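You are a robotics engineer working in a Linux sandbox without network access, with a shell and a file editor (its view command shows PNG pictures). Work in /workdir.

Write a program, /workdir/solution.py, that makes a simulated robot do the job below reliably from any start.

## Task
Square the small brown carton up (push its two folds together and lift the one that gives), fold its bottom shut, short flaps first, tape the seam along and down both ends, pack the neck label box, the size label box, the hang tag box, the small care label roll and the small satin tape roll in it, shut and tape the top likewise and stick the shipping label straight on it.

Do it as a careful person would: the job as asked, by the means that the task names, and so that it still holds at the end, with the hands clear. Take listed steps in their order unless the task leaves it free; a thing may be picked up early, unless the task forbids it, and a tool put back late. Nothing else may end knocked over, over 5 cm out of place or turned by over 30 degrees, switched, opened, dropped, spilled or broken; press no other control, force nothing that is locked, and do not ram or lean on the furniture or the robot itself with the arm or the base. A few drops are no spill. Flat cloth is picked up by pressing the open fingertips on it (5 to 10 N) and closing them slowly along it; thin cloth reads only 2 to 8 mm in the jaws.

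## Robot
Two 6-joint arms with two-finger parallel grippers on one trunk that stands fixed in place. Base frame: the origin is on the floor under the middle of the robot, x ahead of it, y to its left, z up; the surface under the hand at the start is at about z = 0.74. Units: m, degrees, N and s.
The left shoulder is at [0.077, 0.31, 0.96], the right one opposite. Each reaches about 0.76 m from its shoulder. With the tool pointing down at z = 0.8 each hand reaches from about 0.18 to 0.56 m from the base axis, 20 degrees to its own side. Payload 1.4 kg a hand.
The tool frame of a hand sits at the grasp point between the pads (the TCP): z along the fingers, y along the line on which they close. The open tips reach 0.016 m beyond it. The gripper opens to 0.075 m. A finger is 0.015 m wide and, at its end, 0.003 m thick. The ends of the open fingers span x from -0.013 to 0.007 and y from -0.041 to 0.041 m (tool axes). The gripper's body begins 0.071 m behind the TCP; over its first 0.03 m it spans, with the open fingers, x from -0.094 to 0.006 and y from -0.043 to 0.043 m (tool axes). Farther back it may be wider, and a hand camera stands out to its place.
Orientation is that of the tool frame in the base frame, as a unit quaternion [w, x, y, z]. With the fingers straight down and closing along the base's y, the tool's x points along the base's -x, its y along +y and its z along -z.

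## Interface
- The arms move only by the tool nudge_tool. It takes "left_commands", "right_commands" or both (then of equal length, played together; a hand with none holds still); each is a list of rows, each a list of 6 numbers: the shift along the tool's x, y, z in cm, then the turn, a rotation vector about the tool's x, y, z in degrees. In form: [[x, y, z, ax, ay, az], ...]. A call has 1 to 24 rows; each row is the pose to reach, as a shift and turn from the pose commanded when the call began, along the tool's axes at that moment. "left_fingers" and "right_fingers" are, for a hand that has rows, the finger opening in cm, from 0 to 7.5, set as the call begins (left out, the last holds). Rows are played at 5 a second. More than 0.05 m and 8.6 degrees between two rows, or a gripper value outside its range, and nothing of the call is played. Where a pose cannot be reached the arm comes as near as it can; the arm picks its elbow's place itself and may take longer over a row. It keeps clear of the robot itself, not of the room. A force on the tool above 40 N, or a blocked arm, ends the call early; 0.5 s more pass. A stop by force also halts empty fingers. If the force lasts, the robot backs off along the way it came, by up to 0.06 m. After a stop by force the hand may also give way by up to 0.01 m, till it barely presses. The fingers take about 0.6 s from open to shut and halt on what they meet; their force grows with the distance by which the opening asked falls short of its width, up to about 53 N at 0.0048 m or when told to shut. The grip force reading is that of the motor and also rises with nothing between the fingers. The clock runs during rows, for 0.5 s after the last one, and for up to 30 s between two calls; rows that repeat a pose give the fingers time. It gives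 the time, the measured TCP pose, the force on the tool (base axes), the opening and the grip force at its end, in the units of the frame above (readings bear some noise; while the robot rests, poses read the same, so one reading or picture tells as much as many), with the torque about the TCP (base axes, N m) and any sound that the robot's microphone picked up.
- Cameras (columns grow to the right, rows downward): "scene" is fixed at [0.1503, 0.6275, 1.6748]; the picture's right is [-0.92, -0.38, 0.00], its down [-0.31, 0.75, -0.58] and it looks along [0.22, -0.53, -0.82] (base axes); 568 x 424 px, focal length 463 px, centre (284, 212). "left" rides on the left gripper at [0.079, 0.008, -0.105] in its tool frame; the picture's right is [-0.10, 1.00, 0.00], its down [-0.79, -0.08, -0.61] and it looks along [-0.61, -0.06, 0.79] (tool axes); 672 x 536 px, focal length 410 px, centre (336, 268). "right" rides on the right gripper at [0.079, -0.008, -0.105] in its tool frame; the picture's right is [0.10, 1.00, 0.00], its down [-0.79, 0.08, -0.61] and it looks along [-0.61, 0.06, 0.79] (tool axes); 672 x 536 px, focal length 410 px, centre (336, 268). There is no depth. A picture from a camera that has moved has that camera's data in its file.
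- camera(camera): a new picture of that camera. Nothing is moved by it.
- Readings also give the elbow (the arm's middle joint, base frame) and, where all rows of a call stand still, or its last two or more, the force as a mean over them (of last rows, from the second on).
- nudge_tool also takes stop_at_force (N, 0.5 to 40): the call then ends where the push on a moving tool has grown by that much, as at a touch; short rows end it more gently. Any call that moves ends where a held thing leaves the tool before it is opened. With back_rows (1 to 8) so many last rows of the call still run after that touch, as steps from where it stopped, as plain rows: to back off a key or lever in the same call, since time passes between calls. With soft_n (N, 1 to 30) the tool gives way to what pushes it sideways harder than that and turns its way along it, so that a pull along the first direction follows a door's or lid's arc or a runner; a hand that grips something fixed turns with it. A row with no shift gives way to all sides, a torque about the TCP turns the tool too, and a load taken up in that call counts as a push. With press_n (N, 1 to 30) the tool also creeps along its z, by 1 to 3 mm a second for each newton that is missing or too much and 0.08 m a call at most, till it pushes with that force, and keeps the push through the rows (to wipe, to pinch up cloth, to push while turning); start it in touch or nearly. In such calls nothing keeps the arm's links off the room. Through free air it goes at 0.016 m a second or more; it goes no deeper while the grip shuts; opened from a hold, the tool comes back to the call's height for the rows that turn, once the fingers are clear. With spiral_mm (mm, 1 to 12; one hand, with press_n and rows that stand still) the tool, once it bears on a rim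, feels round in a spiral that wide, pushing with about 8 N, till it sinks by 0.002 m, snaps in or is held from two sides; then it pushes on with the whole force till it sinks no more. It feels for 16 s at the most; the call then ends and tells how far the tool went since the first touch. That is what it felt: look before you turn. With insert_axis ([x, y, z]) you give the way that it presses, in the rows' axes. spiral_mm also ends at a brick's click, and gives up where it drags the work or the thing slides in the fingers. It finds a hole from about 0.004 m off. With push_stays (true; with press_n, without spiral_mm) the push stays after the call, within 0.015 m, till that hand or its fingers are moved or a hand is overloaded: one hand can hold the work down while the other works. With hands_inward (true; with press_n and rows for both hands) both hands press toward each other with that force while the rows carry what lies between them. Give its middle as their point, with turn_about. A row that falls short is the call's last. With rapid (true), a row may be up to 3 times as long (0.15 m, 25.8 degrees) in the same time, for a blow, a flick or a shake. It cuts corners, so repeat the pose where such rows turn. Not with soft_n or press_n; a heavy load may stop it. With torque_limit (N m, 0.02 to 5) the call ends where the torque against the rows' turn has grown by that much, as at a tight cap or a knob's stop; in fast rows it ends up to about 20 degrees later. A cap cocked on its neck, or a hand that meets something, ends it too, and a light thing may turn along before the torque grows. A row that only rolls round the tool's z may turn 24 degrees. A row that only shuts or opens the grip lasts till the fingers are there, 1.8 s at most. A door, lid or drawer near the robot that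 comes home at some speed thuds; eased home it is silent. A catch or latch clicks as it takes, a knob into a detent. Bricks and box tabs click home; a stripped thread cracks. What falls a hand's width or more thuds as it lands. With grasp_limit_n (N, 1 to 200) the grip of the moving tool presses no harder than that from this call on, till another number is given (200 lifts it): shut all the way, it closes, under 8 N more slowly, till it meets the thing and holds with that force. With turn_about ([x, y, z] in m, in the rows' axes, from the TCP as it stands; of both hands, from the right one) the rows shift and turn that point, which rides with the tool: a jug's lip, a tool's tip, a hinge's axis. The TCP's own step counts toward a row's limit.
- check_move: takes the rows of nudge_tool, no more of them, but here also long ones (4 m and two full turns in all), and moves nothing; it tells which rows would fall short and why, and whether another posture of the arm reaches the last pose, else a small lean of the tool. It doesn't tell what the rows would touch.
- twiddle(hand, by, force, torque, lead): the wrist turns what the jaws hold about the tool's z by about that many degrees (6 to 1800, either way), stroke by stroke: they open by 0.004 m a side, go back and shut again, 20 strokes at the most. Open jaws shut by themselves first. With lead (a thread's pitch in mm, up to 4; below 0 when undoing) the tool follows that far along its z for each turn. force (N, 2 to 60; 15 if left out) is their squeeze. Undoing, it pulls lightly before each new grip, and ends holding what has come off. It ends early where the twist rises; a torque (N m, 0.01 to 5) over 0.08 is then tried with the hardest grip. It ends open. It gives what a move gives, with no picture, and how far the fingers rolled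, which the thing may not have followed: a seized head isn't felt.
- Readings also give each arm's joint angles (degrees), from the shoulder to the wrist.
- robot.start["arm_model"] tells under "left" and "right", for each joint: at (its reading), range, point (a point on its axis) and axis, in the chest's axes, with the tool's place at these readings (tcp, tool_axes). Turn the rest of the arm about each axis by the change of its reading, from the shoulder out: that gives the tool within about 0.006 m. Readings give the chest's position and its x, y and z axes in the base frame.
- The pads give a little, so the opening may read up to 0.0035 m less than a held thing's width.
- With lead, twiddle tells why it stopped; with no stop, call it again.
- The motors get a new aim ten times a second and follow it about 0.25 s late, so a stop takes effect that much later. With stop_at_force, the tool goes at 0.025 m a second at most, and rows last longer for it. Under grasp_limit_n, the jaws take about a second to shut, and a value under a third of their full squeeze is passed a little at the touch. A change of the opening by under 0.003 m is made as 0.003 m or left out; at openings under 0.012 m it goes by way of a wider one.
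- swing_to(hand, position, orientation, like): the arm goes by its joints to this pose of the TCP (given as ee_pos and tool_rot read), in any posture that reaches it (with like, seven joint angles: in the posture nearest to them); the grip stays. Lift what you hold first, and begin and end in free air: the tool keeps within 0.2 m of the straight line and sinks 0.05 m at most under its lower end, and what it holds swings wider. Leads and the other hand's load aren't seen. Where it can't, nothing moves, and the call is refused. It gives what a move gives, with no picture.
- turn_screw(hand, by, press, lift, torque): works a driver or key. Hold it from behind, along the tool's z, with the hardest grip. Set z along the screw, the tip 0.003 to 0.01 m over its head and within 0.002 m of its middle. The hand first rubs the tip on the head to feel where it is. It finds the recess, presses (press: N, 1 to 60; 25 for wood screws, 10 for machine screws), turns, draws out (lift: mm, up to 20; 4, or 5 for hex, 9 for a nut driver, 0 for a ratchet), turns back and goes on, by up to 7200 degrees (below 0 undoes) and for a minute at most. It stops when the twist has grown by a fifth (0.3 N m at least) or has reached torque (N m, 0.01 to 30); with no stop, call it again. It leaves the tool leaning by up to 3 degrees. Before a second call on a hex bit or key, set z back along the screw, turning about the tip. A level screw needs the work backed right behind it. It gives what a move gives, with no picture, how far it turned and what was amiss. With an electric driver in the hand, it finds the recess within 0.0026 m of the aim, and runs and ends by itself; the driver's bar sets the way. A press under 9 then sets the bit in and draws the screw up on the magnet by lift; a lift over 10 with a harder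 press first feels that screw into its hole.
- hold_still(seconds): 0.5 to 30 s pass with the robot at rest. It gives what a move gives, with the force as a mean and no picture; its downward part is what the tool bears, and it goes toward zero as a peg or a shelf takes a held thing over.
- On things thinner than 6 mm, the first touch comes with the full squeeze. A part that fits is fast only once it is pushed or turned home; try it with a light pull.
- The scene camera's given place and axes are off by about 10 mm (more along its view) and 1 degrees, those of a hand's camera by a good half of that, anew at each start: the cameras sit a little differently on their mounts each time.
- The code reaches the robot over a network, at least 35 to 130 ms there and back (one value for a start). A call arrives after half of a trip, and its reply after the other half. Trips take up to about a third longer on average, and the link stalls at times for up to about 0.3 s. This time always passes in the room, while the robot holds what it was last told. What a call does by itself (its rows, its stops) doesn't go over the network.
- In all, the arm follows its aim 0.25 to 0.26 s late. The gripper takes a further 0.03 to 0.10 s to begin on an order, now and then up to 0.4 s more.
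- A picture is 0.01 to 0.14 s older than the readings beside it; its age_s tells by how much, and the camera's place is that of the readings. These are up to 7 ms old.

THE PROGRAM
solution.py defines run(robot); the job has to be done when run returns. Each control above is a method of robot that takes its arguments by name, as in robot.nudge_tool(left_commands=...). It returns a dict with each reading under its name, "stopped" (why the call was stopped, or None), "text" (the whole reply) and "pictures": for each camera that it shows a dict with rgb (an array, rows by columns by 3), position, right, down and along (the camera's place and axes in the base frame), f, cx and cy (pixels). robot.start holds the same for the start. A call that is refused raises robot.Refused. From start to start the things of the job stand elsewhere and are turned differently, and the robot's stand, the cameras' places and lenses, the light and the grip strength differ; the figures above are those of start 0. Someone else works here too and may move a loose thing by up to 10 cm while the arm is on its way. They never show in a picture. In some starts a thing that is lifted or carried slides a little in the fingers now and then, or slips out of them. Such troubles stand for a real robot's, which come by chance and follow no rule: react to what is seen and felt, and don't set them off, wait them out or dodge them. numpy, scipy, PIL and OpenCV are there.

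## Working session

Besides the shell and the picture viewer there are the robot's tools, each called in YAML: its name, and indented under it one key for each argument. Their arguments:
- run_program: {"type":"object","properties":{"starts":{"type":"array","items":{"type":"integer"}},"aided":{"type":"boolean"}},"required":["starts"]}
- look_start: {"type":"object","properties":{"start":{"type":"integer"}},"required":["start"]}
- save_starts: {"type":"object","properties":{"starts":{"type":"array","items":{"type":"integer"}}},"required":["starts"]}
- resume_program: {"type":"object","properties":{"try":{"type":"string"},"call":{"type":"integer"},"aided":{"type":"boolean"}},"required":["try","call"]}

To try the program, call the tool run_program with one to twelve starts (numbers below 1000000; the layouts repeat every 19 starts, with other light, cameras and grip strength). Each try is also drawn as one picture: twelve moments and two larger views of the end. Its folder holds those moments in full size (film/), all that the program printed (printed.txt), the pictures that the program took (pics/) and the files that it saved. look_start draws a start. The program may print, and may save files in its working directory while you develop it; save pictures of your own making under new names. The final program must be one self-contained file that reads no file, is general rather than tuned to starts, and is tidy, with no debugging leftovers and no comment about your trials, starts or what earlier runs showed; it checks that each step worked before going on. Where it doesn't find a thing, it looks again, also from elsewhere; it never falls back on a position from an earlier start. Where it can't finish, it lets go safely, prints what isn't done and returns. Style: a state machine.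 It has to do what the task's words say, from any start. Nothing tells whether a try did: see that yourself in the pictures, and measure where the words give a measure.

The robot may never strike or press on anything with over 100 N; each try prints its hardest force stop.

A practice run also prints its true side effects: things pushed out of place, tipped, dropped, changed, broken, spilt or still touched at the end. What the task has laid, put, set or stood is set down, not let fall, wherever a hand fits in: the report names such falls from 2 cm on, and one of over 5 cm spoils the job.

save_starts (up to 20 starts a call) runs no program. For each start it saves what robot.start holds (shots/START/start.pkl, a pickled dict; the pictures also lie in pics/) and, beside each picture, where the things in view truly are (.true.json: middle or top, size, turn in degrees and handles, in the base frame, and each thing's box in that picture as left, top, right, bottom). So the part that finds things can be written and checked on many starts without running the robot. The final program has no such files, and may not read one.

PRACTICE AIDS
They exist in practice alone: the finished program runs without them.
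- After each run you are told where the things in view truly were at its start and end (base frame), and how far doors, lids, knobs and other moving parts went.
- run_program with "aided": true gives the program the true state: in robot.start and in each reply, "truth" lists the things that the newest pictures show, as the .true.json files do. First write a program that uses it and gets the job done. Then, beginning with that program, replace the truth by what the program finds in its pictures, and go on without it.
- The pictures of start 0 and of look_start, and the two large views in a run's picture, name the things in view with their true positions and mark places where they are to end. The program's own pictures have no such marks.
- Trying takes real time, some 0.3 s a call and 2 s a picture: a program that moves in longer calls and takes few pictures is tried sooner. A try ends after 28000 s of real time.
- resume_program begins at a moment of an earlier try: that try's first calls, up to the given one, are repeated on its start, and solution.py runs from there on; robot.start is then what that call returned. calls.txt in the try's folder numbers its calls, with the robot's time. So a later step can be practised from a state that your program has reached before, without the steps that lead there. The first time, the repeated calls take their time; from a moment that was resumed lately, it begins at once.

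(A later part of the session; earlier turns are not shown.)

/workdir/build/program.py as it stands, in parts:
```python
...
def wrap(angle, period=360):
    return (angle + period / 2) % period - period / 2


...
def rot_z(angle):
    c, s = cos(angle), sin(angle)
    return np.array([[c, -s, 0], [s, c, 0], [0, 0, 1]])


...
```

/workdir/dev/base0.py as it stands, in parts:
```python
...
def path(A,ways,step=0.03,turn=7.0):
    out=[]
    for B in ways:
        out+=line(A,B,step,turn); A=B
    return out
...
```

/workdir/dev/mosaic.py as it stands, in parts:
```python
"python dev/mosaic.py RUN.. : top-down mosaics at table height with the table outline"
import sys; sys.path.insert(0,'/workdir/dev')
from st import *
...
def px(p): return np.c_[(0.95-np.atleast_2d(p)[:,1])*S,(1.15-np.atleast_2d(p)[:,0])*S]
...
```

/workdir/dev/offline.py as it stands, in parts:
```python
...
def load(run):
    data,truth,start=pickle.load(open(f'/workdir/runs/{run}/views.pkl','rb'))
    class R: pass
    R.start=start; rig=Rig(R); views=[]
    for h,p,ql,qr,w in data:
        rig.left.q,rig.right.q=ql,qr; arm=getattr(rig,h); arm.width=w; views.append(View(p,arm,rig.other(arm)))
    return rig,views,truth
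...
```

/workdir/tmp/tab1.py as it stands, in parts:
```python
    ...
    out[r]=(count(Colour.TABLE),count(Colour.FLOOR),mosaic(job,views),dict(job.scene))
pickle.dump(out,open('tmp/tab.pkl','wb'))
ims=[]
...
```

View /workdir/tmp/m.png

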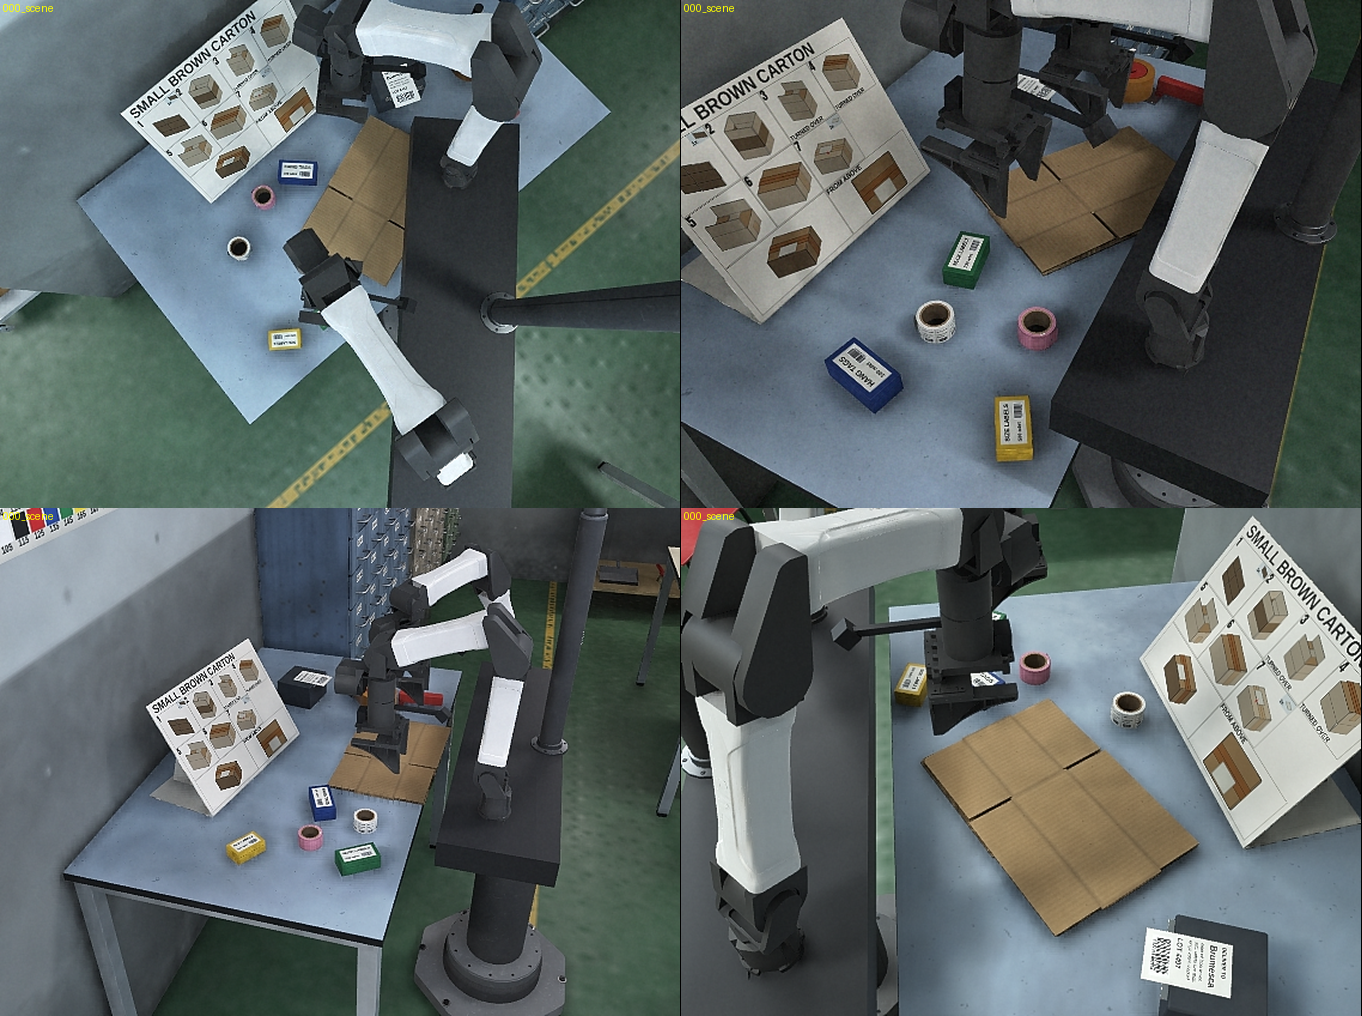

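```bash
cd /workdir; cat dev/st.py | head -40; cat > tmp/tab2.py <<'E'
import sys; sys.path.insert(0,'/workdir/dev')
from mosaic import *
import time
o=pickle.load(open('tmp/tab.pkl','rb'))
def fitrect(top,floor,D=.70,W=1.2):
    T=(top>3*floor).astype('f4'); F=(floor>top).astype('f4')
    best=(-1e9,)
    g=np.stack(np.meshgrid(np.arange(-80,81),np.arange(-80,81),indexing='ij'),-1)*.01
    for yaw in np.arange(-60,60.1,1.5):
        l=np.abs(g@rot_z(yaw)[:2,:2])
        depth=np.minimum(D/2-l[...,0],W/2-l[...,1])
        inner=((depth>0)&(depth<.04)).astype('f4'); outer=((depth<=0)&(depth>-.04)).astype('f4'); ins=(depth>0).astype('f4')
        s=cv2.filter2D(T,-1,.3*inner+.1*ins,borderType=0)+cv2.filter2D(F,-1,outer-ins,borderType=0)
        i,j=np.unravel_index(s.argmax(),s.shape)
        if s.max()>best[0]: best=(s.max(),i*.01-.4,j*.01-1,yaw)
    return best
res={}
for r,(t,f,im,sc) in o.items():
    t0=time.time(); b=fitrect(t,f); res[r]=b
    R=rot_z(b[3])
    loc=lambda th:(np.round((vec(th.x,th.y,0)-(b[1],b[2],0))@R,2)[:2].tolist(),round(wrap(th.yaw-b[3])))
    print(r,np.round(b,2),'front',round(b[1]-.35,2),'ends',round(b[2]-.6,2),round(b[2]+.6,2),[ (k[:5],*loc(v)) for k,v in sc.items() if k[:4] in('tape','inst','boar','ship') or 'board' in k],round(time.time()-t0,1))
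pickle.dump(res,open('tmp/rect.pkl','wb'))
ims=[]
for r in '090_1 077_1 090_6 090_9 090_10 077_17 077_13 090_8 076_18'.split():
    im=o[r][2].copy(); b=res[r]
    c=np.array([(b[1],b[2],0)+rot_z(b[3])@(sx*.35,sy*.6,0) for sx,sy in((1,1),(1,-1),(-1,-1),(-1,1))])
    cv2.polylines(im,[px(c).astype('i4')],True,(255,255,0),1); cv2.putText(im,r,(5,20),0,.7,(255,255,0),2); ims.append(cv2.resize(im,None,fx=.62,fy=.62,interpolation=3))
cv2.imwrite('/workdir/tmp/m.png',np.vstack([np.hstack(ims[i:i+3]) for i in range(0,len(ims),3)])[...,::-1])
E
python tmp/tab2.py
```

```text
import sys; sys.path.insert(0,'/workdir/dev')
from offline import *
import glob
def state(run,n):
    d=pickle.load(open(min(glob.glob(f'/workdir/runs/{run}*/st/{n:03d}.pkl'),key=len),'rb')); return d['job']
def views_of(job,keep):
    out=[]
    for name,q,w,other,lens,f,png in keep:
        v=View.__new__(View); v.arm=getattr(job,name); v.q,v.width,v.other,v.lens,v.focal=q,w,other,lens,f; v.rgb=cv2.imdecode(png,1); v.flags=classify(v.rgb); v.place(); out.append(v)
    return out
def look_of(run,k):
    thing,r,keep,sc,n=pickle.load(open(min(glob.glob(f'/workdir/runs/{run}*/ov/{k}.pkl'),key=len),'rb')); job=state(run,max(n,1))
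    return thing,r,views_of(job,keep),Scene(sc),job
090_0 [1530.      0.62   -0.18    0.  ] front 0.27 ends -0.78 0.42 [('board', [0.13, 0.1], 0), ('tape ', [-0.07, -0.39], -12), ('shipp', [0.11, -0.21], 13)] 0.5
090_1 [1113.2     0.32   -0.36  -45.  ] front -0.03 ends -0.96 0.24 [('board', [0.14, 0.12], 3), ('tape ', [-0.05, -0.42], -13), ('shipp', [0.03, -0.21], -21)] 0.4
077_2 [1604.1     0.62   -0.03    0.  ] front 0.27 ends -0.63 0.57 [('board', [0.12, 0.11], -6), ('tape ', [-0.15, -0.42], 10), ('shipp', [0.08, -0.23], 13)] 0.5
080_3 [1568.4     0.57   -0.08    0.  ] front 0.22 ends -0.68 0.52 [('board', [0.12, 0.1], 0), ('tape ', [-0.14, -0.4], 2), ('shipp', [0.01, -0.27], 0)] 0.4
090_4 [1356.5     0.5     0.01   -1.5 ] front 0.15 ends -0.59 0.61 [('board', [0.12, 0.06], 2), ('tape ', [-0.15, -0.41], -7), ('shipp', [0.07, -0.25], -20)] 0.5
080_5 [1530.3     0.63   -0.2    -1.5 ] front 0.28 ends -0.8 0.4 [('board', [0.13, 0.1], -2), ('tape ', [-0.14, -0.41], -9), ('shipp', [-0.0, -0.22], -27)] 0.4
090_6 [1152.7     0.5     0.01   -1.5 ] front 0.15 ends -0.59 0.61 [('board', [0.12, 0.23], -3), ('tape ', [-0.16, -0.44], -6), ('shipp', [0.02, -0.23], 0)] 0.4
090_7 [1500.7     0.57   -0.08    1.5 ] front 0.22 ends -0.68 0.52 [('board', [0.12, 0.11], -10), ('tape ', [-0.15, -0.36], 10), ('shipp', [0.09, -0.23], 1)] 0.4
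090_8 [1615.2     0.68   -0.13    0.  ] front 0.33 ends -0.73 0.47 [('board', [0.13, 0.1], 2), ('tape ', [-0.1, -0.38], 8), ('shipp', [0.11, -0.24], -2)] 0.4
090_9 [1452.2     0.56    0.02    0.  ] front 0.21 ends -0.58 0.62 [('board', [0.1, 0.12], -12), ('tape ', [-0.16, -0.32], 3), ('shipp', [0.08, -0.29], -9)] 0.5
090_10 [1663.7     0.53   -0.08    0.  ] front 0.18 ends -0.68 0.52 [('board', [0.12, 0.19], -2), ('tape ', [-0.17, -0.45], 0), ('shipp', [0.07, -0.22], -3)] 0.4
080_11 [1529.6     0.52   -0.18    0.  ] front 0.17 ends -0.78 0.42 [('board', [0.12, 0.07], 1), ('tape ', [-0.14, -0.31], -11), ('shipp', [0.08, -0.23], -13)] 0.5
077_12 [1539.5     0.52   -0.03    0.  ] front 0.17 ends -0.63 0.57 [('board', [0.08, 0.09], -4), ('tape ', [-0.07, -0.42], 8), ('shipp', [-0.01, -0.26], 18)] 0.4
077_13 [1507.9     0.63   -0.03    0.  ] front 0.28 ends -0.63 0.57 [('board', [0.13, 0.1], 5), ('tape ', [-0.04, -0.43], 13), ('shipp', [0.08, -0.22], -14)] 0.4
080_14 [1511.4     0.63   -0.03    0.  ] front 0.28 ends -0.63 0.57 [('board', [0.15, 0.13], -2), ('tape ', [-0.07, -0.43], 21), ('shipp', [0.04, -0.2], -17)] 0.4
076_15 [1520.1     0.57    0.03    0.  ] front 0.22 ends -0.57 0.63 [('board', [0.11, 0.05], 14), ('tape ', [-0.03, -0.44], -13), ('shipp', [0.1, -0.24], -15)] 0.4
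072_16 [1537.5     0.63   -0.08    0.  ] front 0.28 ends -0.68 0.52 [('board', [0.14, 0.11], -5), ('tape ', [-0.09, -0.42], -9), ('shipp', [0.03, -0.24], 27)] 0.4
077_17 [1423.5     0.53   -0.13    0.  ] front 0.18 ends -0.73 0.47 [('board', [0.13, 0.16], 6), ('tape ', [-0.13, -0.45], 15)] 0.4
076_18 [1308.2     0.48   -0.03    0.  ] front 0.13 ends -0.63 0.57 [('board', [0.15, 0.11], 2), ('tape ', [-0.05, -0.43], 11), ('shipp', [0.03, -0.23], 22)] 0.4
077_1 [1104.9     0.32   -0.36  -45.  ] front -0.03 ends -0.96 0.24 [('board', [0.14, 0.13], 3), ('tape ', [-0.05, -0.42], -17), ('shipp', [0.03, -0.21], -21)] 0.4
072_1 [1097.4     0.32   -0.35  -45.  ] front -0.03 ends -0.95 0.25 [('board', [0.15, 0.12], 2), ('tape ', [-0.04, -0.43], -17), ('shipp', [0.04, -0.22], 159)] 0.4
```

View /workdir/tmp/m.png

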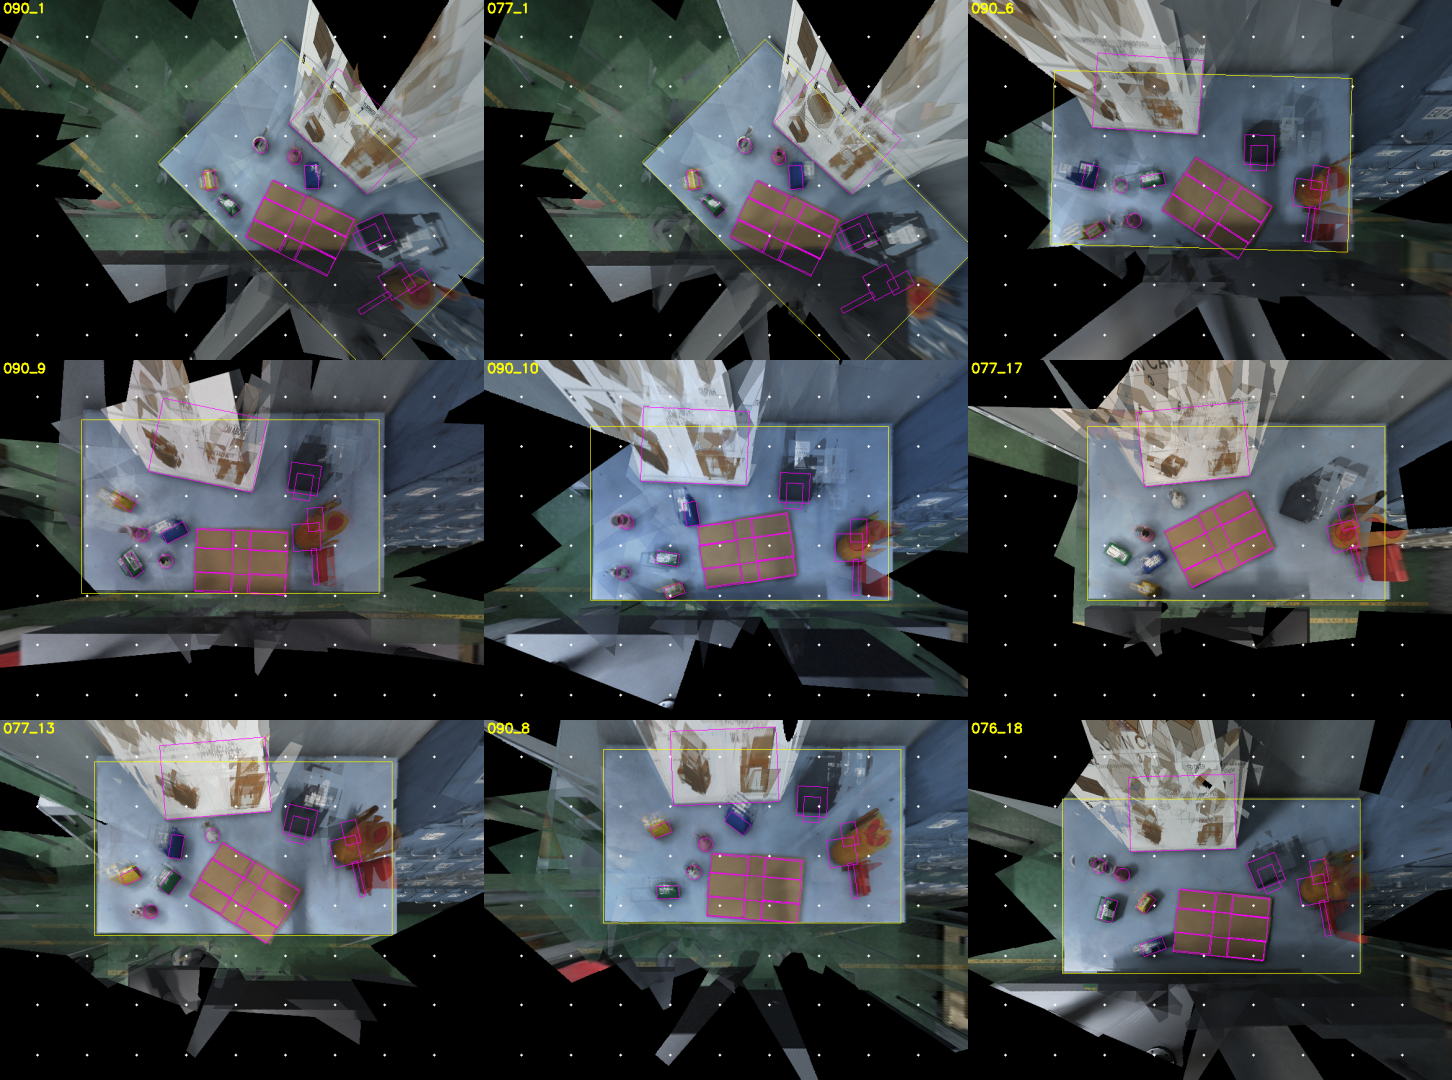

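```bash
cd /workdir; sed -n 1,75p src/e_models.py; grep -n "class Scene" -A32 src/e_models.py; cat src/j_layout.py; grep -n "def block" -A12 src/a_geometry.py;  grep -n "def box_gaps" -A14 src/a_geometry.py; grep -n "def lattice" -A10 src/*.py
```

```text
# ------------------------------------------------------------------------------------ the things of the job

class Colour(enum.IntFlag):
    FLOOR, TABLE, CARD, TAPE, RED, PINK, GREEN, YELLOW, BLUE, WHITE, DARK = (1 << k for k in range(11))


@dataclass(frozen=True)
class Thing:
    """Something on the table: solids are its shape, marks the part of that in its colour, boxes what arms avoid."""
    x: float
    y: float
    yaw: float
    other_colours, period, supports = Colour.WHITE, 180, ()

    @property
    def frame(self):
        return pose(rot_z(self.yaw), (self.x, self.y, TABLE))

    @property
    def place(self):
        return vec(self.x, self.y, self.yaw)

    def placed(self, place):
        return replace(self, x=float(place[0]), y=float(place[1]), yaw=float(place[2]))

    def at(self, *point):
        return apply(self.frame, vec(*point))

    def over(self, *point):
        """A point in level axes that start on the table under the thing."""
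        return vec(self.x, self.y, TABLE) + rot_z(self.yaw) @ point

    def toward(self, direction):
        return rot_z(self.yaw) @ direction

    def solids(self):
        return [corners(box) for box in self.boxes()]

    def marks(self):
        return self.solids()

    def turns(self, point):
        """The ways in which it may be turned if it stands at a point."""
        return range(-self.period // 2, self.period // 2, 20)

    def unknowns(self, spreads):
        """What a fit may vary, and by about how much."""
        return spreads

    def points(self):
        return np.vstack(self.marks())


LENGTH, WIDTH, CARD, FLAP = 0.22, 0.15, 0.0035, 0.0765
LONG_HINGE, SHORT_HINGE, LID = 0.0505, 0.0465, 0.0523
FLAPS = {'near': -EX, 'right': -EY, 'far': EX, 'left': EY}


@dataclass(frozen=True)
class Carton(Thing):
    """A tube of four walls with a flap at either end of each.

    Its frame sits in the middle of the tube: y along the seam to the left, z toward the end that is being
    worked on. The stance is 'lying' (on a long wall, whose middle is x and y), 'inverted' (on its open top
    flaps) or 'upright'. wall is the angle at the corners of the tube; a flap is at 90 when it is shut.
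    """
    stance: str = 'lying'
    wall: float = 2.0
    near: float = 0.0
    right: float = 0.0
    far: float = 0.0
    left: float = 0.0
    name, colour, other_colours = 'carton', Colour.CARD | Colour.TAPE, Colour.DARK
239:class Scene(dict):
240-    """The things on the table by name, as they were last seen or left."""
241-
242-    def note(self, thing):
243-        self[thing.name] = thing
244-        return thing
245-
246-    def others(self, *things):
247-        return [other for other in self.values() if all(other.name != thing.name for thing in things)]
248-
249-    def boxes(self, *without):
250-        return [box for other in self.others(*without) for box in other.boxes()]
# --------------------------------------------------------------------------------- where each step takes place

SHIFTS = sorted(itertools.product(np.arange(-0.08, 0.061, 0.02), np.arange(-0.08, 0.161, 0.02), (0, -8, 8, 16)))
GOODS_TOP = TABLE + 0.048


def gap(points, boxes):
    return box_gaps(points[None], 0.0, boxes).min()


def low(points):
    return KDTree(np.vstack([points[points[:, 2] < GOODS_TOP, :2], (9, 9)]))


class Layout:
    """Chooses a station for each step, within reach and clear of what must stay."""

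    def __init__(self, rig, scene):
        self.arms = self.left, self.right = rig.arms
        self.scene, self.table = scene, rig.table
        gun = scene['tape gun']
        self.fixed = scene.boxes(scene['carton'], gun, *GOODS)
        self.parked = self.parking(gun)
        self.before, after = self.fixed + gun.boxes(), self.fixed + self.parked.boxes()
        self.stood = self.station(Carton(0.39, 0.02, -3, 'inverted', HANGING), self.shaping, self.before)
        self.blank = self.station(Carton(0.42, 0.01, -3), self.erecting, self.before)
        self.bottom = self.station(Carton(0.41, -0.02, 43, 'inverted', 90), self.closing, after)
        self.spit = self.station(Carton(0.39, 0.01, 0, 'inverted', 90), self.turning, after)
        self.top = self.station(Carton(0.41, -0.02, 43, 'upright', 90), self.closing, after)
        cartons = passing(sheared(self.stood), self.bottom) + passing(self.bottom, self.spit)
        points = [lattice(carton.boxes()) for carton in cartons]
        for cartons, reaches in (self.erecting(self.blank), self.shaping(self.stood), self.closing(self.bottom),
                                 self.turning(self.spit)):
            points += [lattice(carton.boxes()) for carton in cartons] + [reach.points() for reach in reaches]
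        self.needed = np.vstack(points)

    def merit(self, cartons, reaches, boxes):
        points = lattice([box for carton in cartons for box in carton.boxes()], 0.04)
        value = min(1.0, gap(points, TRUNK + boxes) / 0.02,
                    1 + self.table.margin(np.array([carton.over(0, 0, 0) for carton in cartons])).min() / 0.04 - 3)
        return min([value] + [reach.ease(boxes) for reach in reaches])

    def station(self, nominal, script, boxes):
        def cost(carton):
            return 4 * math.dist(carton.place[:2], nominal.place[:2]) + abs(carton.yaw - nominal.yaw) / 60

        return easiest([nominal.placed(nominal.place + shift) for shift in SHIFTS],
                       lambda carton: self.merit(*script(carton), boxes), cost)[0]

    def workable(self, carton):
        """Whether the carton can be shut and taped where it stands."""
        return self.merit(*self.closing(carton), self.fixed + self.parked.boxes()) > 0

    def erecting(self, blank):
        walls = (2, 30, 70, OVERBEND)
        reaches = [Reach(self.left, [fence_pose(blank, wall) for wall in walls]),
                   Reach(self.right, [arc_pose(blank, wall) for wall in walls], GAUGE),
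                   Reach(self.right, sum(self.righting(replace(blank, wall=SPRUNG)), []), 0.06)]
        hanging = passing(self.stood.placed(blank.place), self.stood, 0.04, 12)
        return [replace(blank, wall=wall) for wall in walls] + hanging, reaches

    def righting(self, tube):
        ways = {slant: righting_poses(tube, self.stood, slant) for slant in range(20, 46, 5)}
        return ways[easiest(ways, lambda slant: Reach(self.right, sum(ways[slant], []), 0.06).ease([]),
                            lambda slant: abs(slant - 30) / 60)[0]]

    def shaping(self, stood):
        standing = [stood, replace(stood, yaw=stood.yaw - 5, wall=90.0), sheared(stood)]
        return standing, [Reach(arm, [pinch_pose(arm, each, 0.01) for each in standing], 0.04) for arm in self.arms]

    def closing(self, carton):
        reaches = [Reach(arm, [pinch_pose(arm, carton, 0.01)], 0.04) for arm in self.arms]
        for arm, folds in ((self.right, (RIGHT_FOLD, LEFT_FOLD)), (self.left, (FAR_FOLD, NEAR_FOLD))):
            reaches += [Reach(arm, [fold.pose(carton, angle) for angle in (0, 20, 45, 95)])
                        for fold in folds]
        way = [*TAPE_START[:2], TAPE_RISE[3], *TAPE_FALL[[0, 2]], *TAPE_CUT[2:]]
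        reaches += [Reach(self.right, [BRIDGE.pose(carton, 100), pin_pose(carton)]),
                    Reach(self.right, [taping_pose(carton, *row[:3]) for row in way], HANDLE, GUN_BALLS)]
        return [carton], reaches + self.caging(carton)

    def caging(self, carton):
        return [Reach(arm, [cage_pose(arm, carton), cage_pose(arm, carton, 0.015, 0.04)], 0.05) for arm in self.arms]

    def turning(self, carton):
        upright = replace(carton, stance='upright')
        stages = ((SPIT_GRIP, 0, 0.02), (SPIT_CLEAR, 0), (SPIT_CLEAR, 80), (SPIT_CLEAR, SPIT_ROLL),
                  (SPIT_DOWN, SPIT_ROLL), (SPIT_DOWN, SPIT_ROLL, 0.025))
        reaches = [Reach(arm, [spit_pose(arm, carton, *stage) for stage in stages]) for arm in self.arms]
        reaches += [Reach(arm, [pinch_pose(arm, upright, 0.01)], 0.04) for arm in self.arms]
        berths = [(good, BERTHS[good.name]) for good in GOODS]
        reaches.append(Reach(self.left, [Grasp(self.left, good, berth.pitch, berth.offset).pose(
            berth.holding(good, upright)) for good, berth in berths], 0.06))
        return [carton, upright], reaches + self.caging(carton)

    def labelling(self, carton):
        """Where the shut carton is to stand and how the label is held, so that it can be both peeled and laid."""
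        label, feeder = self.scene['shipping label'], self.scene['label feeder']
        boxes = self.scene.boxes(carton, label, feeder)

        @functools.lru_cache(None)
        def peeling(hold):
            way = hold.peeling(label)
            return min(Reach(self.right, way, 0.03, gap=0.012).ease(boxes + carton.boxes()),
                       Reach(self.right, way, 0.03, gap=0.002).clearance(feeder.boxes()))

        @functools.lru_cache(None)
        def standing(place):
            reaches = [Reach(self.left, [dab_pose(place, along) for along in (-0.04, 0.06)])]
            if place is not carton:
                reaches += self.caging(carton) + self.caging(place)
            return self.merit([place, *passing(carton, place, 0.03, 12)], reaches, boxes + feeder.boxes())

        def merit(option):
            place, hold = option
            if peeling(hold) < 0:
                return peeling(hold) - 9
            laying = Reach(self.right, hold.laying(place), 0.015, gap=0.01)
            return min(peeling(hold), standing(place), laying.ease(boxes + feeder.boxes() + place.boxes()))

        def cost(option):
            place, hold = option
            return (0.3 * (place is not carton) + abs(place.yaw - carton.yaw) / 300 + abs(hold.slant + 20) / 300
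                    + math.dist(place.place[:2], carton.place[:2]) + (hold.peel + hold.lay - 46) / 200)

        holds = [LabelHold(*values) for values in itertools.product(range(-60, 46, 15), (1, -1), (18, 30), (28, 38))]
        places = itertools.product((0.41, 0.37), (-0.02, 0.04), (25, 10, -5, -20))
        return easiest(itertools.product([carton, *map(carton.placed, places)], holds), merit, cost)[0]

    def parking(self, gun):
        """Where the gun waits, turned so that the wrist can take it the way round that taping needs."""
        shape = apply(inverse(gun.frame), lattice(gun.boxes()))

        def merit(place):
            grips = [place.frame @ grip for grip in (TURNING_GRIP, TAPING_GRIP)]
            value = min(Reach(self.right, grips + [raised(T, 0.05) for T in grips], 0.05).ease(self.fixed),
                        self.table.margin(place.at(0.04, 0, 0)) / 0.06,
                        1.5 + self.table.margin(apply(place.frame, shape)).min() / 0.06)
            way = [T @ inverse(TURNING_GRIP) for T in line(gun.frame @ TURNING_GRIP, grips[0], 0.03, 15)]
            return min(value, gap(np.vstack([apply(T, shape) for T in way]), self.fixed) / 0.025)

        def cost(place):
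            inward = apply(place.frame, shape)[:, 1].max() + 0.35
            return math.dist(place.place[:2], gun.place[:2]) + 4 * max(0, inward) + abs(place.yaw - gun.yaw) / 500

        spots = itertools.product(np.arange(-0.1, 0.53, 0.025), np.arange(-0.7, -0.39, 0.025))
        places = [Gun(x, y, gun.yaw + wrap(self.right.bearing(vec(x, y)) + turn - gun.yaw))
                  for x, y in spots for turn in (76, 90, -76)]
        return easiest(places, merit, cost)[0]

    def route(self, blank):
        """The places through which the flat carton is dragged to its station."""
        end = self.blank
        vias = (blank, replace(blank, yaw=end.yaw), replace(end, yaw=blank.yaw), replace(blank, y=end.y))
        routes = [passing(blank, via, turn=3) + passing(via, end, turn=3) for via in vias]
        return min(routes, key=lambda route: len(route) / 2000 + sum(
            max(0, 0.015 - gap(lattice(carton.boxes(), 0.04), self.before)) for carton in route))

    def keep_out(self, blank):
        """The points near the table that the carton and the hands pass before the packing."""
        points = np.vstack([self.needed, *(lattice(carton.boxes()) for carton in (blank, *self.route(blank)))])
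        return low(points)

    def dragging(self, arm, route):
        options = [(k / 50 + abs(turn) / 200, drag_poses(arm, route, spot, turn))
                   for k, spot in enumerate(DRAG_SPOTS[arm.name]) for turn in (0, -45, 45)]
        return easiest(options, lambda option: Reach(arm, option[1]).ease(self.before),
                       lambda option: option[0])[0][1]

    def anchor(self, carton):
        """The way of pinning the carton that leaves most room for the gun and the arm that holds it."""
        motion = rolling(self.right, carton, [*TAPE_FALL, *TAPE_CUT[1:]], 0.02)
        gun, walls = Body(self.right, motion.rows, HANDLE, GUN_BALLS, motion.push), self.scene.boxes(carton)

        def merit(T):
            ease = Reach(self.left, [T]).ease(FIXTURES + walls)
            if ease < 0:
                return ease - 1
            hand = Body(self.left, self.left.postures(T)[0], 0.0, pushes=[np.r_[ANCHOR_PUSH, ZERO]])
            return min(ease, hand.gap_to(gun).min() / 0.02)

        return easiest(anchor_poses(carton), merit)[0]


def grasps(arm, good, boxes, pitches=(10, 25, -5, 40, 52, -20), offsets=(0.0,), skews=(0.0,)):
    """The ways in which an arm can take a good as it stands, the plainest first."""
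    bearing = arm.bearing(good.place)
    along = bearing + wrap(good.yaw - bearing, 180)
    yaws = [bearing + turn for turn in (0, -30, 30, -60, 60, -90, 90)] if good.round else [along, along + 180]
    for skew, offset, yaw, pitch in itertools.product(skews, offsets, yaws, pitches):
        grasp = Grasp(arm, replace(good, yaw=yaw), pitch, offset, skew)
        if grasp.reach().ease(boxes) > 0.6:
            yield grasp


class Stowage:
    """Keeps the goods that wait to be packed out of the way, and where the left hand can fetch them."""
    DIRECT, HANDY, AWKWARD, STRANDED = range(4)

    def __init__(self, layout, waiting, carton, keep_out=None):
        self.arms, self.scene, self.table = layout.arms, layout.scene, layout.table
        self.waiting, self.carton = [self.scene[name] for name in waiting], carton
        self.keep_out = keep_out or low(lattice(carton.boxes()))

    def later(self, good):
        """What is on the table when it is this good's turn."""
        packed = self.waiting[:[other.name for other in self.waiting].index(good.name) + 1]
        return self.scene.boxes(self.carton, *packed) + self.carton.boxes()

    def fetching(self, good, boxes):
        """How easily the good is then fetched, and the grasp."""
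        berth, (left, right) = BERTHS[good.name], self.arms
        for grade, ways in enumerate((grasps(left, good, boxes, [berth.pitch], [berth.offset]),
                                      grasps(left, good, boxes), grasps(right, good, boxes))):
            for grasp in ways:
                return grade, grasp
        return self.STRANDED, None

    def in_the_way(self, good, margin=0.012):
        return self.keep_out.query(lattice(good.boxes())[:, :2])[0].min() < margin

    def misplaced(self):
        return [good for good in self.waiting
                if self.in_the_way(good) or self.fetching(good, self.later(good))[0] == self.STRANDED]

    def takings(self, good):
        """Some ways to take a good now, with either hand."""
        boxes, end = self.scene.boxes(good), good.size[0] / 2 - 0.014
        odd = {} if good.round else {'offsets': (0.0, -end, end), 'skews': (0, -15, 15, -25, 25)}
        ways = [grasp for arm in self.arms for grasp in itertools.islice(grasps(arm, good, boxes, **odd), 6)]
        return sorted(ways, key=lambda grasp: abs(grasp.skew) / 10 + bool(grasp.offset))

    def places(self, good):
        """Free places on the table for a good, turned in various ways."""
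        left, boxes = self.arms[0], self.scene.boxes(good)
        points = lattice(TRUNK[:1] + boxes)
        taken = KDTree(points[points[:, 2] < TABLE + 0.2, :2])
        spots = np.array(list(itertools.product(np.arange(0.2, 0.74, 0.02), np.arange(-0.4, 0.6, 0.02))))
        spots = spots[(self.table.margin(spots) > 0.03) & (taken.query(spots)[0] > 0.045)]
        for spot, turn in itertools.product(spots, (0,) if good.round else (0, -30, 30, -60, 60)):
            place = good.placed((*spot, left.bearing(spot) + turn))
            outline = place.solids()[0] if good.round else lattice(place.boxes(), 0.05)
            fresh = math.dist(spot, good.place[:2]) > 0.02 or abs(wrap(place.yaw - good.yaw, 180)) > 20
            if fresh and taken.query(outline[:, :2])[0].min() > 0.026 and self.table.margin(outline).min() > 0.01:
                yield place

    def relocation(self, good):
        """A grasp and a better place for a good, or None."""
        def badness(place):
            if self.in_the_way(place, 0.012 if place is good else 0.02):
                return 9
            hindering = any(lane.query(lattice(place.boxes())[:, :2])[0].min() < 0.015 for lane in lanes)
            return (0, 1, 2, 8)[self.fetching(place, later)[0]] + 1.5 * hindering

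        def carrying(place):
            for grasp, turn in itertools.product(takings, (0, -40, 40) if good.round else (0, 180)):
                bearing = grasp.arm.bearing(place.place)
                there = replace(place, yaw=bearing + turn + (0 if good.round else wrap(place.yaw - bearing, 180)))
                if grasp.reach(there).ease(now) > 0.8:
                    return grasp, there
            return None

        def merit(place):
            value = badness(place)
            return 1.0 - value if value < present and carrying(place) else -99.0

        def cost(place):
            return math.dist(place.place[:2], good.place[:2]) + 2 * max(0, 0.08 - self.table.margin(place.place))

        earlier = itertools.takewhile(lambda other: other.name != good.name, self.waiting)
        fetchings = [self.fetching(other, self.later(other))[1] for other in earlier if not self.in_the_way(other)]
        lanes = [low(grasp.reach().points()) for grasp in fetchings if grasp]
        now, later, takings = self.scene.boxes(good), self.later(good), self.takings(good)
        present, places = badness(good), list(self.places(good))
        place, value = easiest(places, merit, cost) if takings and places else (None, -99)
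        return carrying(place) if value > -90 else None
154:def block(low, high, T=np.eye(4)):
155-    low, high = vec(*low), vec(*high)
156-    return T @ pose(np.eye(3), (low + high) / 2), (high - low) / 2
157-
158-
159-def box_gaps(centres, radii, boxes):
160-    """The gap between each set of balls and each box."""
161-    gaps = []
162-    for T, half in boxes:
163-        d = np.abs((centres - T[:3, 3]) @ T[:3, :3]) - half
164-        gaps.append((np.linalg.norm(np.maximum(d, 0), axis=-1) + np.minimum(d.max(-1), 0) - radii).min(-1))
165-    return np.stack(gaps, -1)
166-
159:def box_gaps(centres, radii, boxes):
160-    """The gap between each set of balls and each box."""
161-    gaps = []
162-    for T, half in boxes:
163-        d = np.abs((centres - T[:3, 3]) @ T[:3, :3]) - half
164-        gaps.append((np.linalg.norm(np.maximum(d, 0), axis=-1) + np.minimum(d.max(-1), 0) - radii).min(-1))
165-    return np.stack(gaps, -1)
166-
167-
168-def ball_gaps(centres, radii, others, other_radii):
169-    """The gap between each set of balls and its counterpart among the others."""
170-    squares = ((centres ** 2).sum(-1)[..., None] + (others ** 2).sum(-1)[..., None, :]
171-               - 2 * centres @ np.swapaxes(others, -1, -2))
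172-    return (np.sqrt(np.maximum(squares, 0)) - radii[:, None] - other_radii).min((-1, -2))
173-
src/a_geometry.py:148:def lattice(boxes, spacing=0.025):
src/a_geometry.py-149-    """Points all through some boxes."""
src/a_geometry.py-150-    return np.vstack([apply(T, list(itertools.product(*(np.linspace(-h, h, 1 + math.ceil(2 * h / spacing))
src/a_geometry.py-151-                                                        for h in half)))) for T, half in boxes])
src/a_geometry.py-152-
src/a_geometry.py-153-
src/a_geometry.py-154-def block(low, high, T=np.eye(4)):
src/a_geometry.py-155-    low, high = vec(*low), vec(*high)
src/a_geometry.py-156-    return T @ pose(np.eye(3), (low + high) / 2), (high - low) / 2
src/a_geometry.py-157-
src/a_geometry.py-158-
```

```bash
cd /workdir; cat dev/t.sh; dev/t.sh 090_6 229 234 260; grep -n "SETBACK\|etback" runs/090_start9/log.txt | cut -c1-200; grep -n "table\b" src/*.py dev/harness.py dev/dry3.py | grep -v '"""' | cut -c1-170; cat dev/dry3.py
```

```text
#!/bin/bash
# dev/t.sh RUN_K from to [width]: part of a log
r=$(echo $1 | sed 's/_/_start/')
awk -v a=$2 -v b=$3 '$1>=a && $1<=b' /workdir/runs/$r/log.txt | sed 's/ tilt 0//; s/ w0.0//g; s/\/sight\/inspect\/shoot\/travel//; s/  */ /g; s/:\[[0-9]*\]//' | cut -c1-${4:-130}; echo
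229 446 run_tape/lift L lag(-3,-4,4) F[0, -1, -4] | err (-1,2,-1) 1 tilt 90 l90 W87 b90 f90 r90
230 449 run_tape/travel L lag(3,1,-0) | err (-1,2,-1) 1 tilt 90 W87 l90 f90 b90
231 455 TEXT heard: snap
232 460 TEXT stopped in row 21 (right hand): the arm was blocked; the commanded pose is now the measured one
234 462 run_tape/put_back/put/travel R lag(0,0,0) | err (-1,2,-1) 1 tilt 90 W87 l90 b90
234 462 PRINT run_tape: a move was stopped (stopped in row 21 (right hand): the arm was blocked; the commanded pose is now the measured one)

src/a_geometry.py:5:All places are in a world frame in which the table top is level at TABLE; both arms are calibrated
src/c_planning.py:77:    If a table is given, what the hand holds is kept over it.
src/c_planning.py:80:    def __init__(self, arm, end, width, boxes, other, margin, table):
src/c_planning.py:82:        self.table = table if arm.held is not None else None
src/c_planning.py:90:        if self.table:
src/c_planning.py:92:            inside = self.table.margin(held.mean(1)) / 2
src/d_rig.py:10:        self.sounds, self.table = [], None
src/d_rig.py:97:        cares = ((0.025, self.table), (0.015, self.table), (0.006, None))
src/f_vision.py:14:    table = (np.abs(warm + 0.09) < 0.21) & (np.abs(leafy) < 0.1) & (light > -0.5)
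src/f_vision.py:16:    if table.mean() > 0.04:
src/f_vision.py:17:        pale -= np.median(pale[table])
src/f_vision.py:18:        warm, leafy, light = (a - np.clip(np.median(a[table]), -most, most)
src/g_fitting.py:67:        testable = outer & (found | np.all(profile[:, reach:reach + 9:4] != 0, axis=1))
src/g_fitting.py:69:        return Edges(i[found], j[found], t[found], normal[found], self.sharpened(near, normal[found]), testable.sum())
src/g_fitting.py:91:    testable: int
src/g_fitting.py:148:    return varied(thing, spreads, x), matched / (8 + sum(found.testable for found in edges))
src/g_fitting.py:186:    if (np.abs(misses(x)) < 1.5).sum() < max(50, 0.65 * edges.testable):
src/h_eyes.py:58:            raise Setback('the table was not seen')
src/i_handling.py:25:    when the other finger stands on the table. A tube that is a little open takes the side of the finger.
src/j_layout.py:20:        self.scene, self.table = scene, rig.table
src/j_layout.py:40:                    1 + self.table.margin(np.array([carton.over(0, 0, 0) for carton in cartons])).min() / 0.04 - 3)
src/j_layout.py:136:                        self.table.margin(place.at(0.04, 0, 0)) / 0.06,
src/j_layout.py:137:                        1.5 + self.table.margin(apply(place.frame, shape)).min() / 0.06)
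src/j_layout.py:200:        self.arms, self.scene, self.table = layout.arms, layout.scene, layout.table
src/j_layout.py:238:        spots = spots[(self.table.margin(spots) > 0.03) & (taken.query(spots)[0] > 0.045)]
src/j_layout.py:243:            if fresh and taken.query(outline[:, :2])[0].min() > 0.026 and self.table.margin(outline).min() > 0.01:
src/j_layout.py:267:            return math.dist(place.place[:2], good.place[:2]) + 2 * max(0, 0.08 - self.table.margin(place.place))
src/k_job.py:167:        self.rig.table = self.eyes.survey()
dev/harness.py:98:                L=job.layout; spy.log('LAYOUT',*(short(t)[7:24] for t in (L.blank,L.bottom,L.spit,L.top)),short(L.parked)); pickle.dump((job.scene,L.tab
"""python dev/dry3.py K.. : whole Job on an ideal fake robot, scenes from tmp/sceneK.pkl; looks return what is expected."""
import sys,os,time,traceback; sys.path.insert(0,'/workdir/dev'); sys.path.insert(0,'/workdir/build')
import program as P
from dry2 import *
np.set_printoptions(suppress=True,precision=3,linewidth=200)
class Fake3(Fake):
    block=None; pics=0
    def nudge_tool(s,**k):
        for h in s.T:
            if k.get(h+'_fingers')==0 and s.block: k[h+'_fingers']=s.block*100
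        return super().nudge_tool(**k)
    def reply(s):
        r=super().reply()
        if s.rig:
            for a in s.rig.arms: pass
        return r
def dry(k,verbose=True):
    R=Fake3(k%19); job=P.Job(R); R.rig=job.rig; sc,tb=pickle.load(open(f'/workdir/tmp/scene{k}.pkl','rb'))
    def survey():
        job.scene.update(sc); return tb
    job.eyes.survey=survey
    def photo(arm): R.pics+=1; return type('V',(),dict(camera=arm.tool(arm.aim)@arm.lens,arm=arm))()
    job.rig.photograph=photo
    job.eyes.match=lambda states,views,spreads: job.scene.note(states[0])
    job.eyes.glance=lambda good,arm: (photo(arm),job.scene.note(good))[1]
    def share(points,aside,normal,tint,arm):
        job.eyes.shoot({arm: points}, job.scene.boxes(), (0.2, 0.36), (20, 85), side=3 * unit(normal + EZ)); return 1.0
    job.eyes.taped=share
    play=job.rig.play
    def ideal(*m,**o):
        play(*m,**o); job.rig.sounds.append('rip')
        for a in job.arms: a.q=a.aim
    job.rig.play=ideal
    take=job.grip
    def take2(arm,thing,T,width,*a,**kw):
        R.block=width
        try: take(arm,thing,T,width,*a,**kw)
        finally: R.block=None
    job.grip=take2
    P.gun_shift=lambda a,b:0
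    req=P.require
    def require(c,t):
        if not c and not any(w in t for w in ('missed','slid off','no label')): req(c,t)
    P.require=require
    out=[]; n=0
    def pr(*a):
        print(*a); e=sys.exc_info()[2]
        if e: print('   ',[(f.name,f.line[:70]) for f in traceback.extract_tb(e)[1:3]])
    P.print=pr
    while job.state:
        name=job.state.__name__; t0,c0=R.t,time.process_time(); b=sum(job.setbacks.values())
        job.step(); out.append(f'{name} {R.t-t0:.0f}s/{time.process_time()-c0:.1f}')
        if name=='survey':
            L=job.layout; print(k,'blank',L.blank.place,'bottom',L.bottom.place,'spit',L.spit.place,'top',L.top.place,'gun',sc['tape gun'].place,'->',L.parked.place)
        if sum(job.setbacks.values())>b: n+=1
        if n>=2: break
    P.require=req
    if verbose: print(k,', '.join(out))
    print(k,'time',round(R.t),'calls',R.calls,'pics',R.pics,'done',len(job.done)); return job
if __name__=='__main__':
    for k in sys.argv[1:]:
        if k.isdigit():
            try: dry(int(k),'-q' not in sys.argv)
            except Exception: traceback.print_exc(limit=-3)
```

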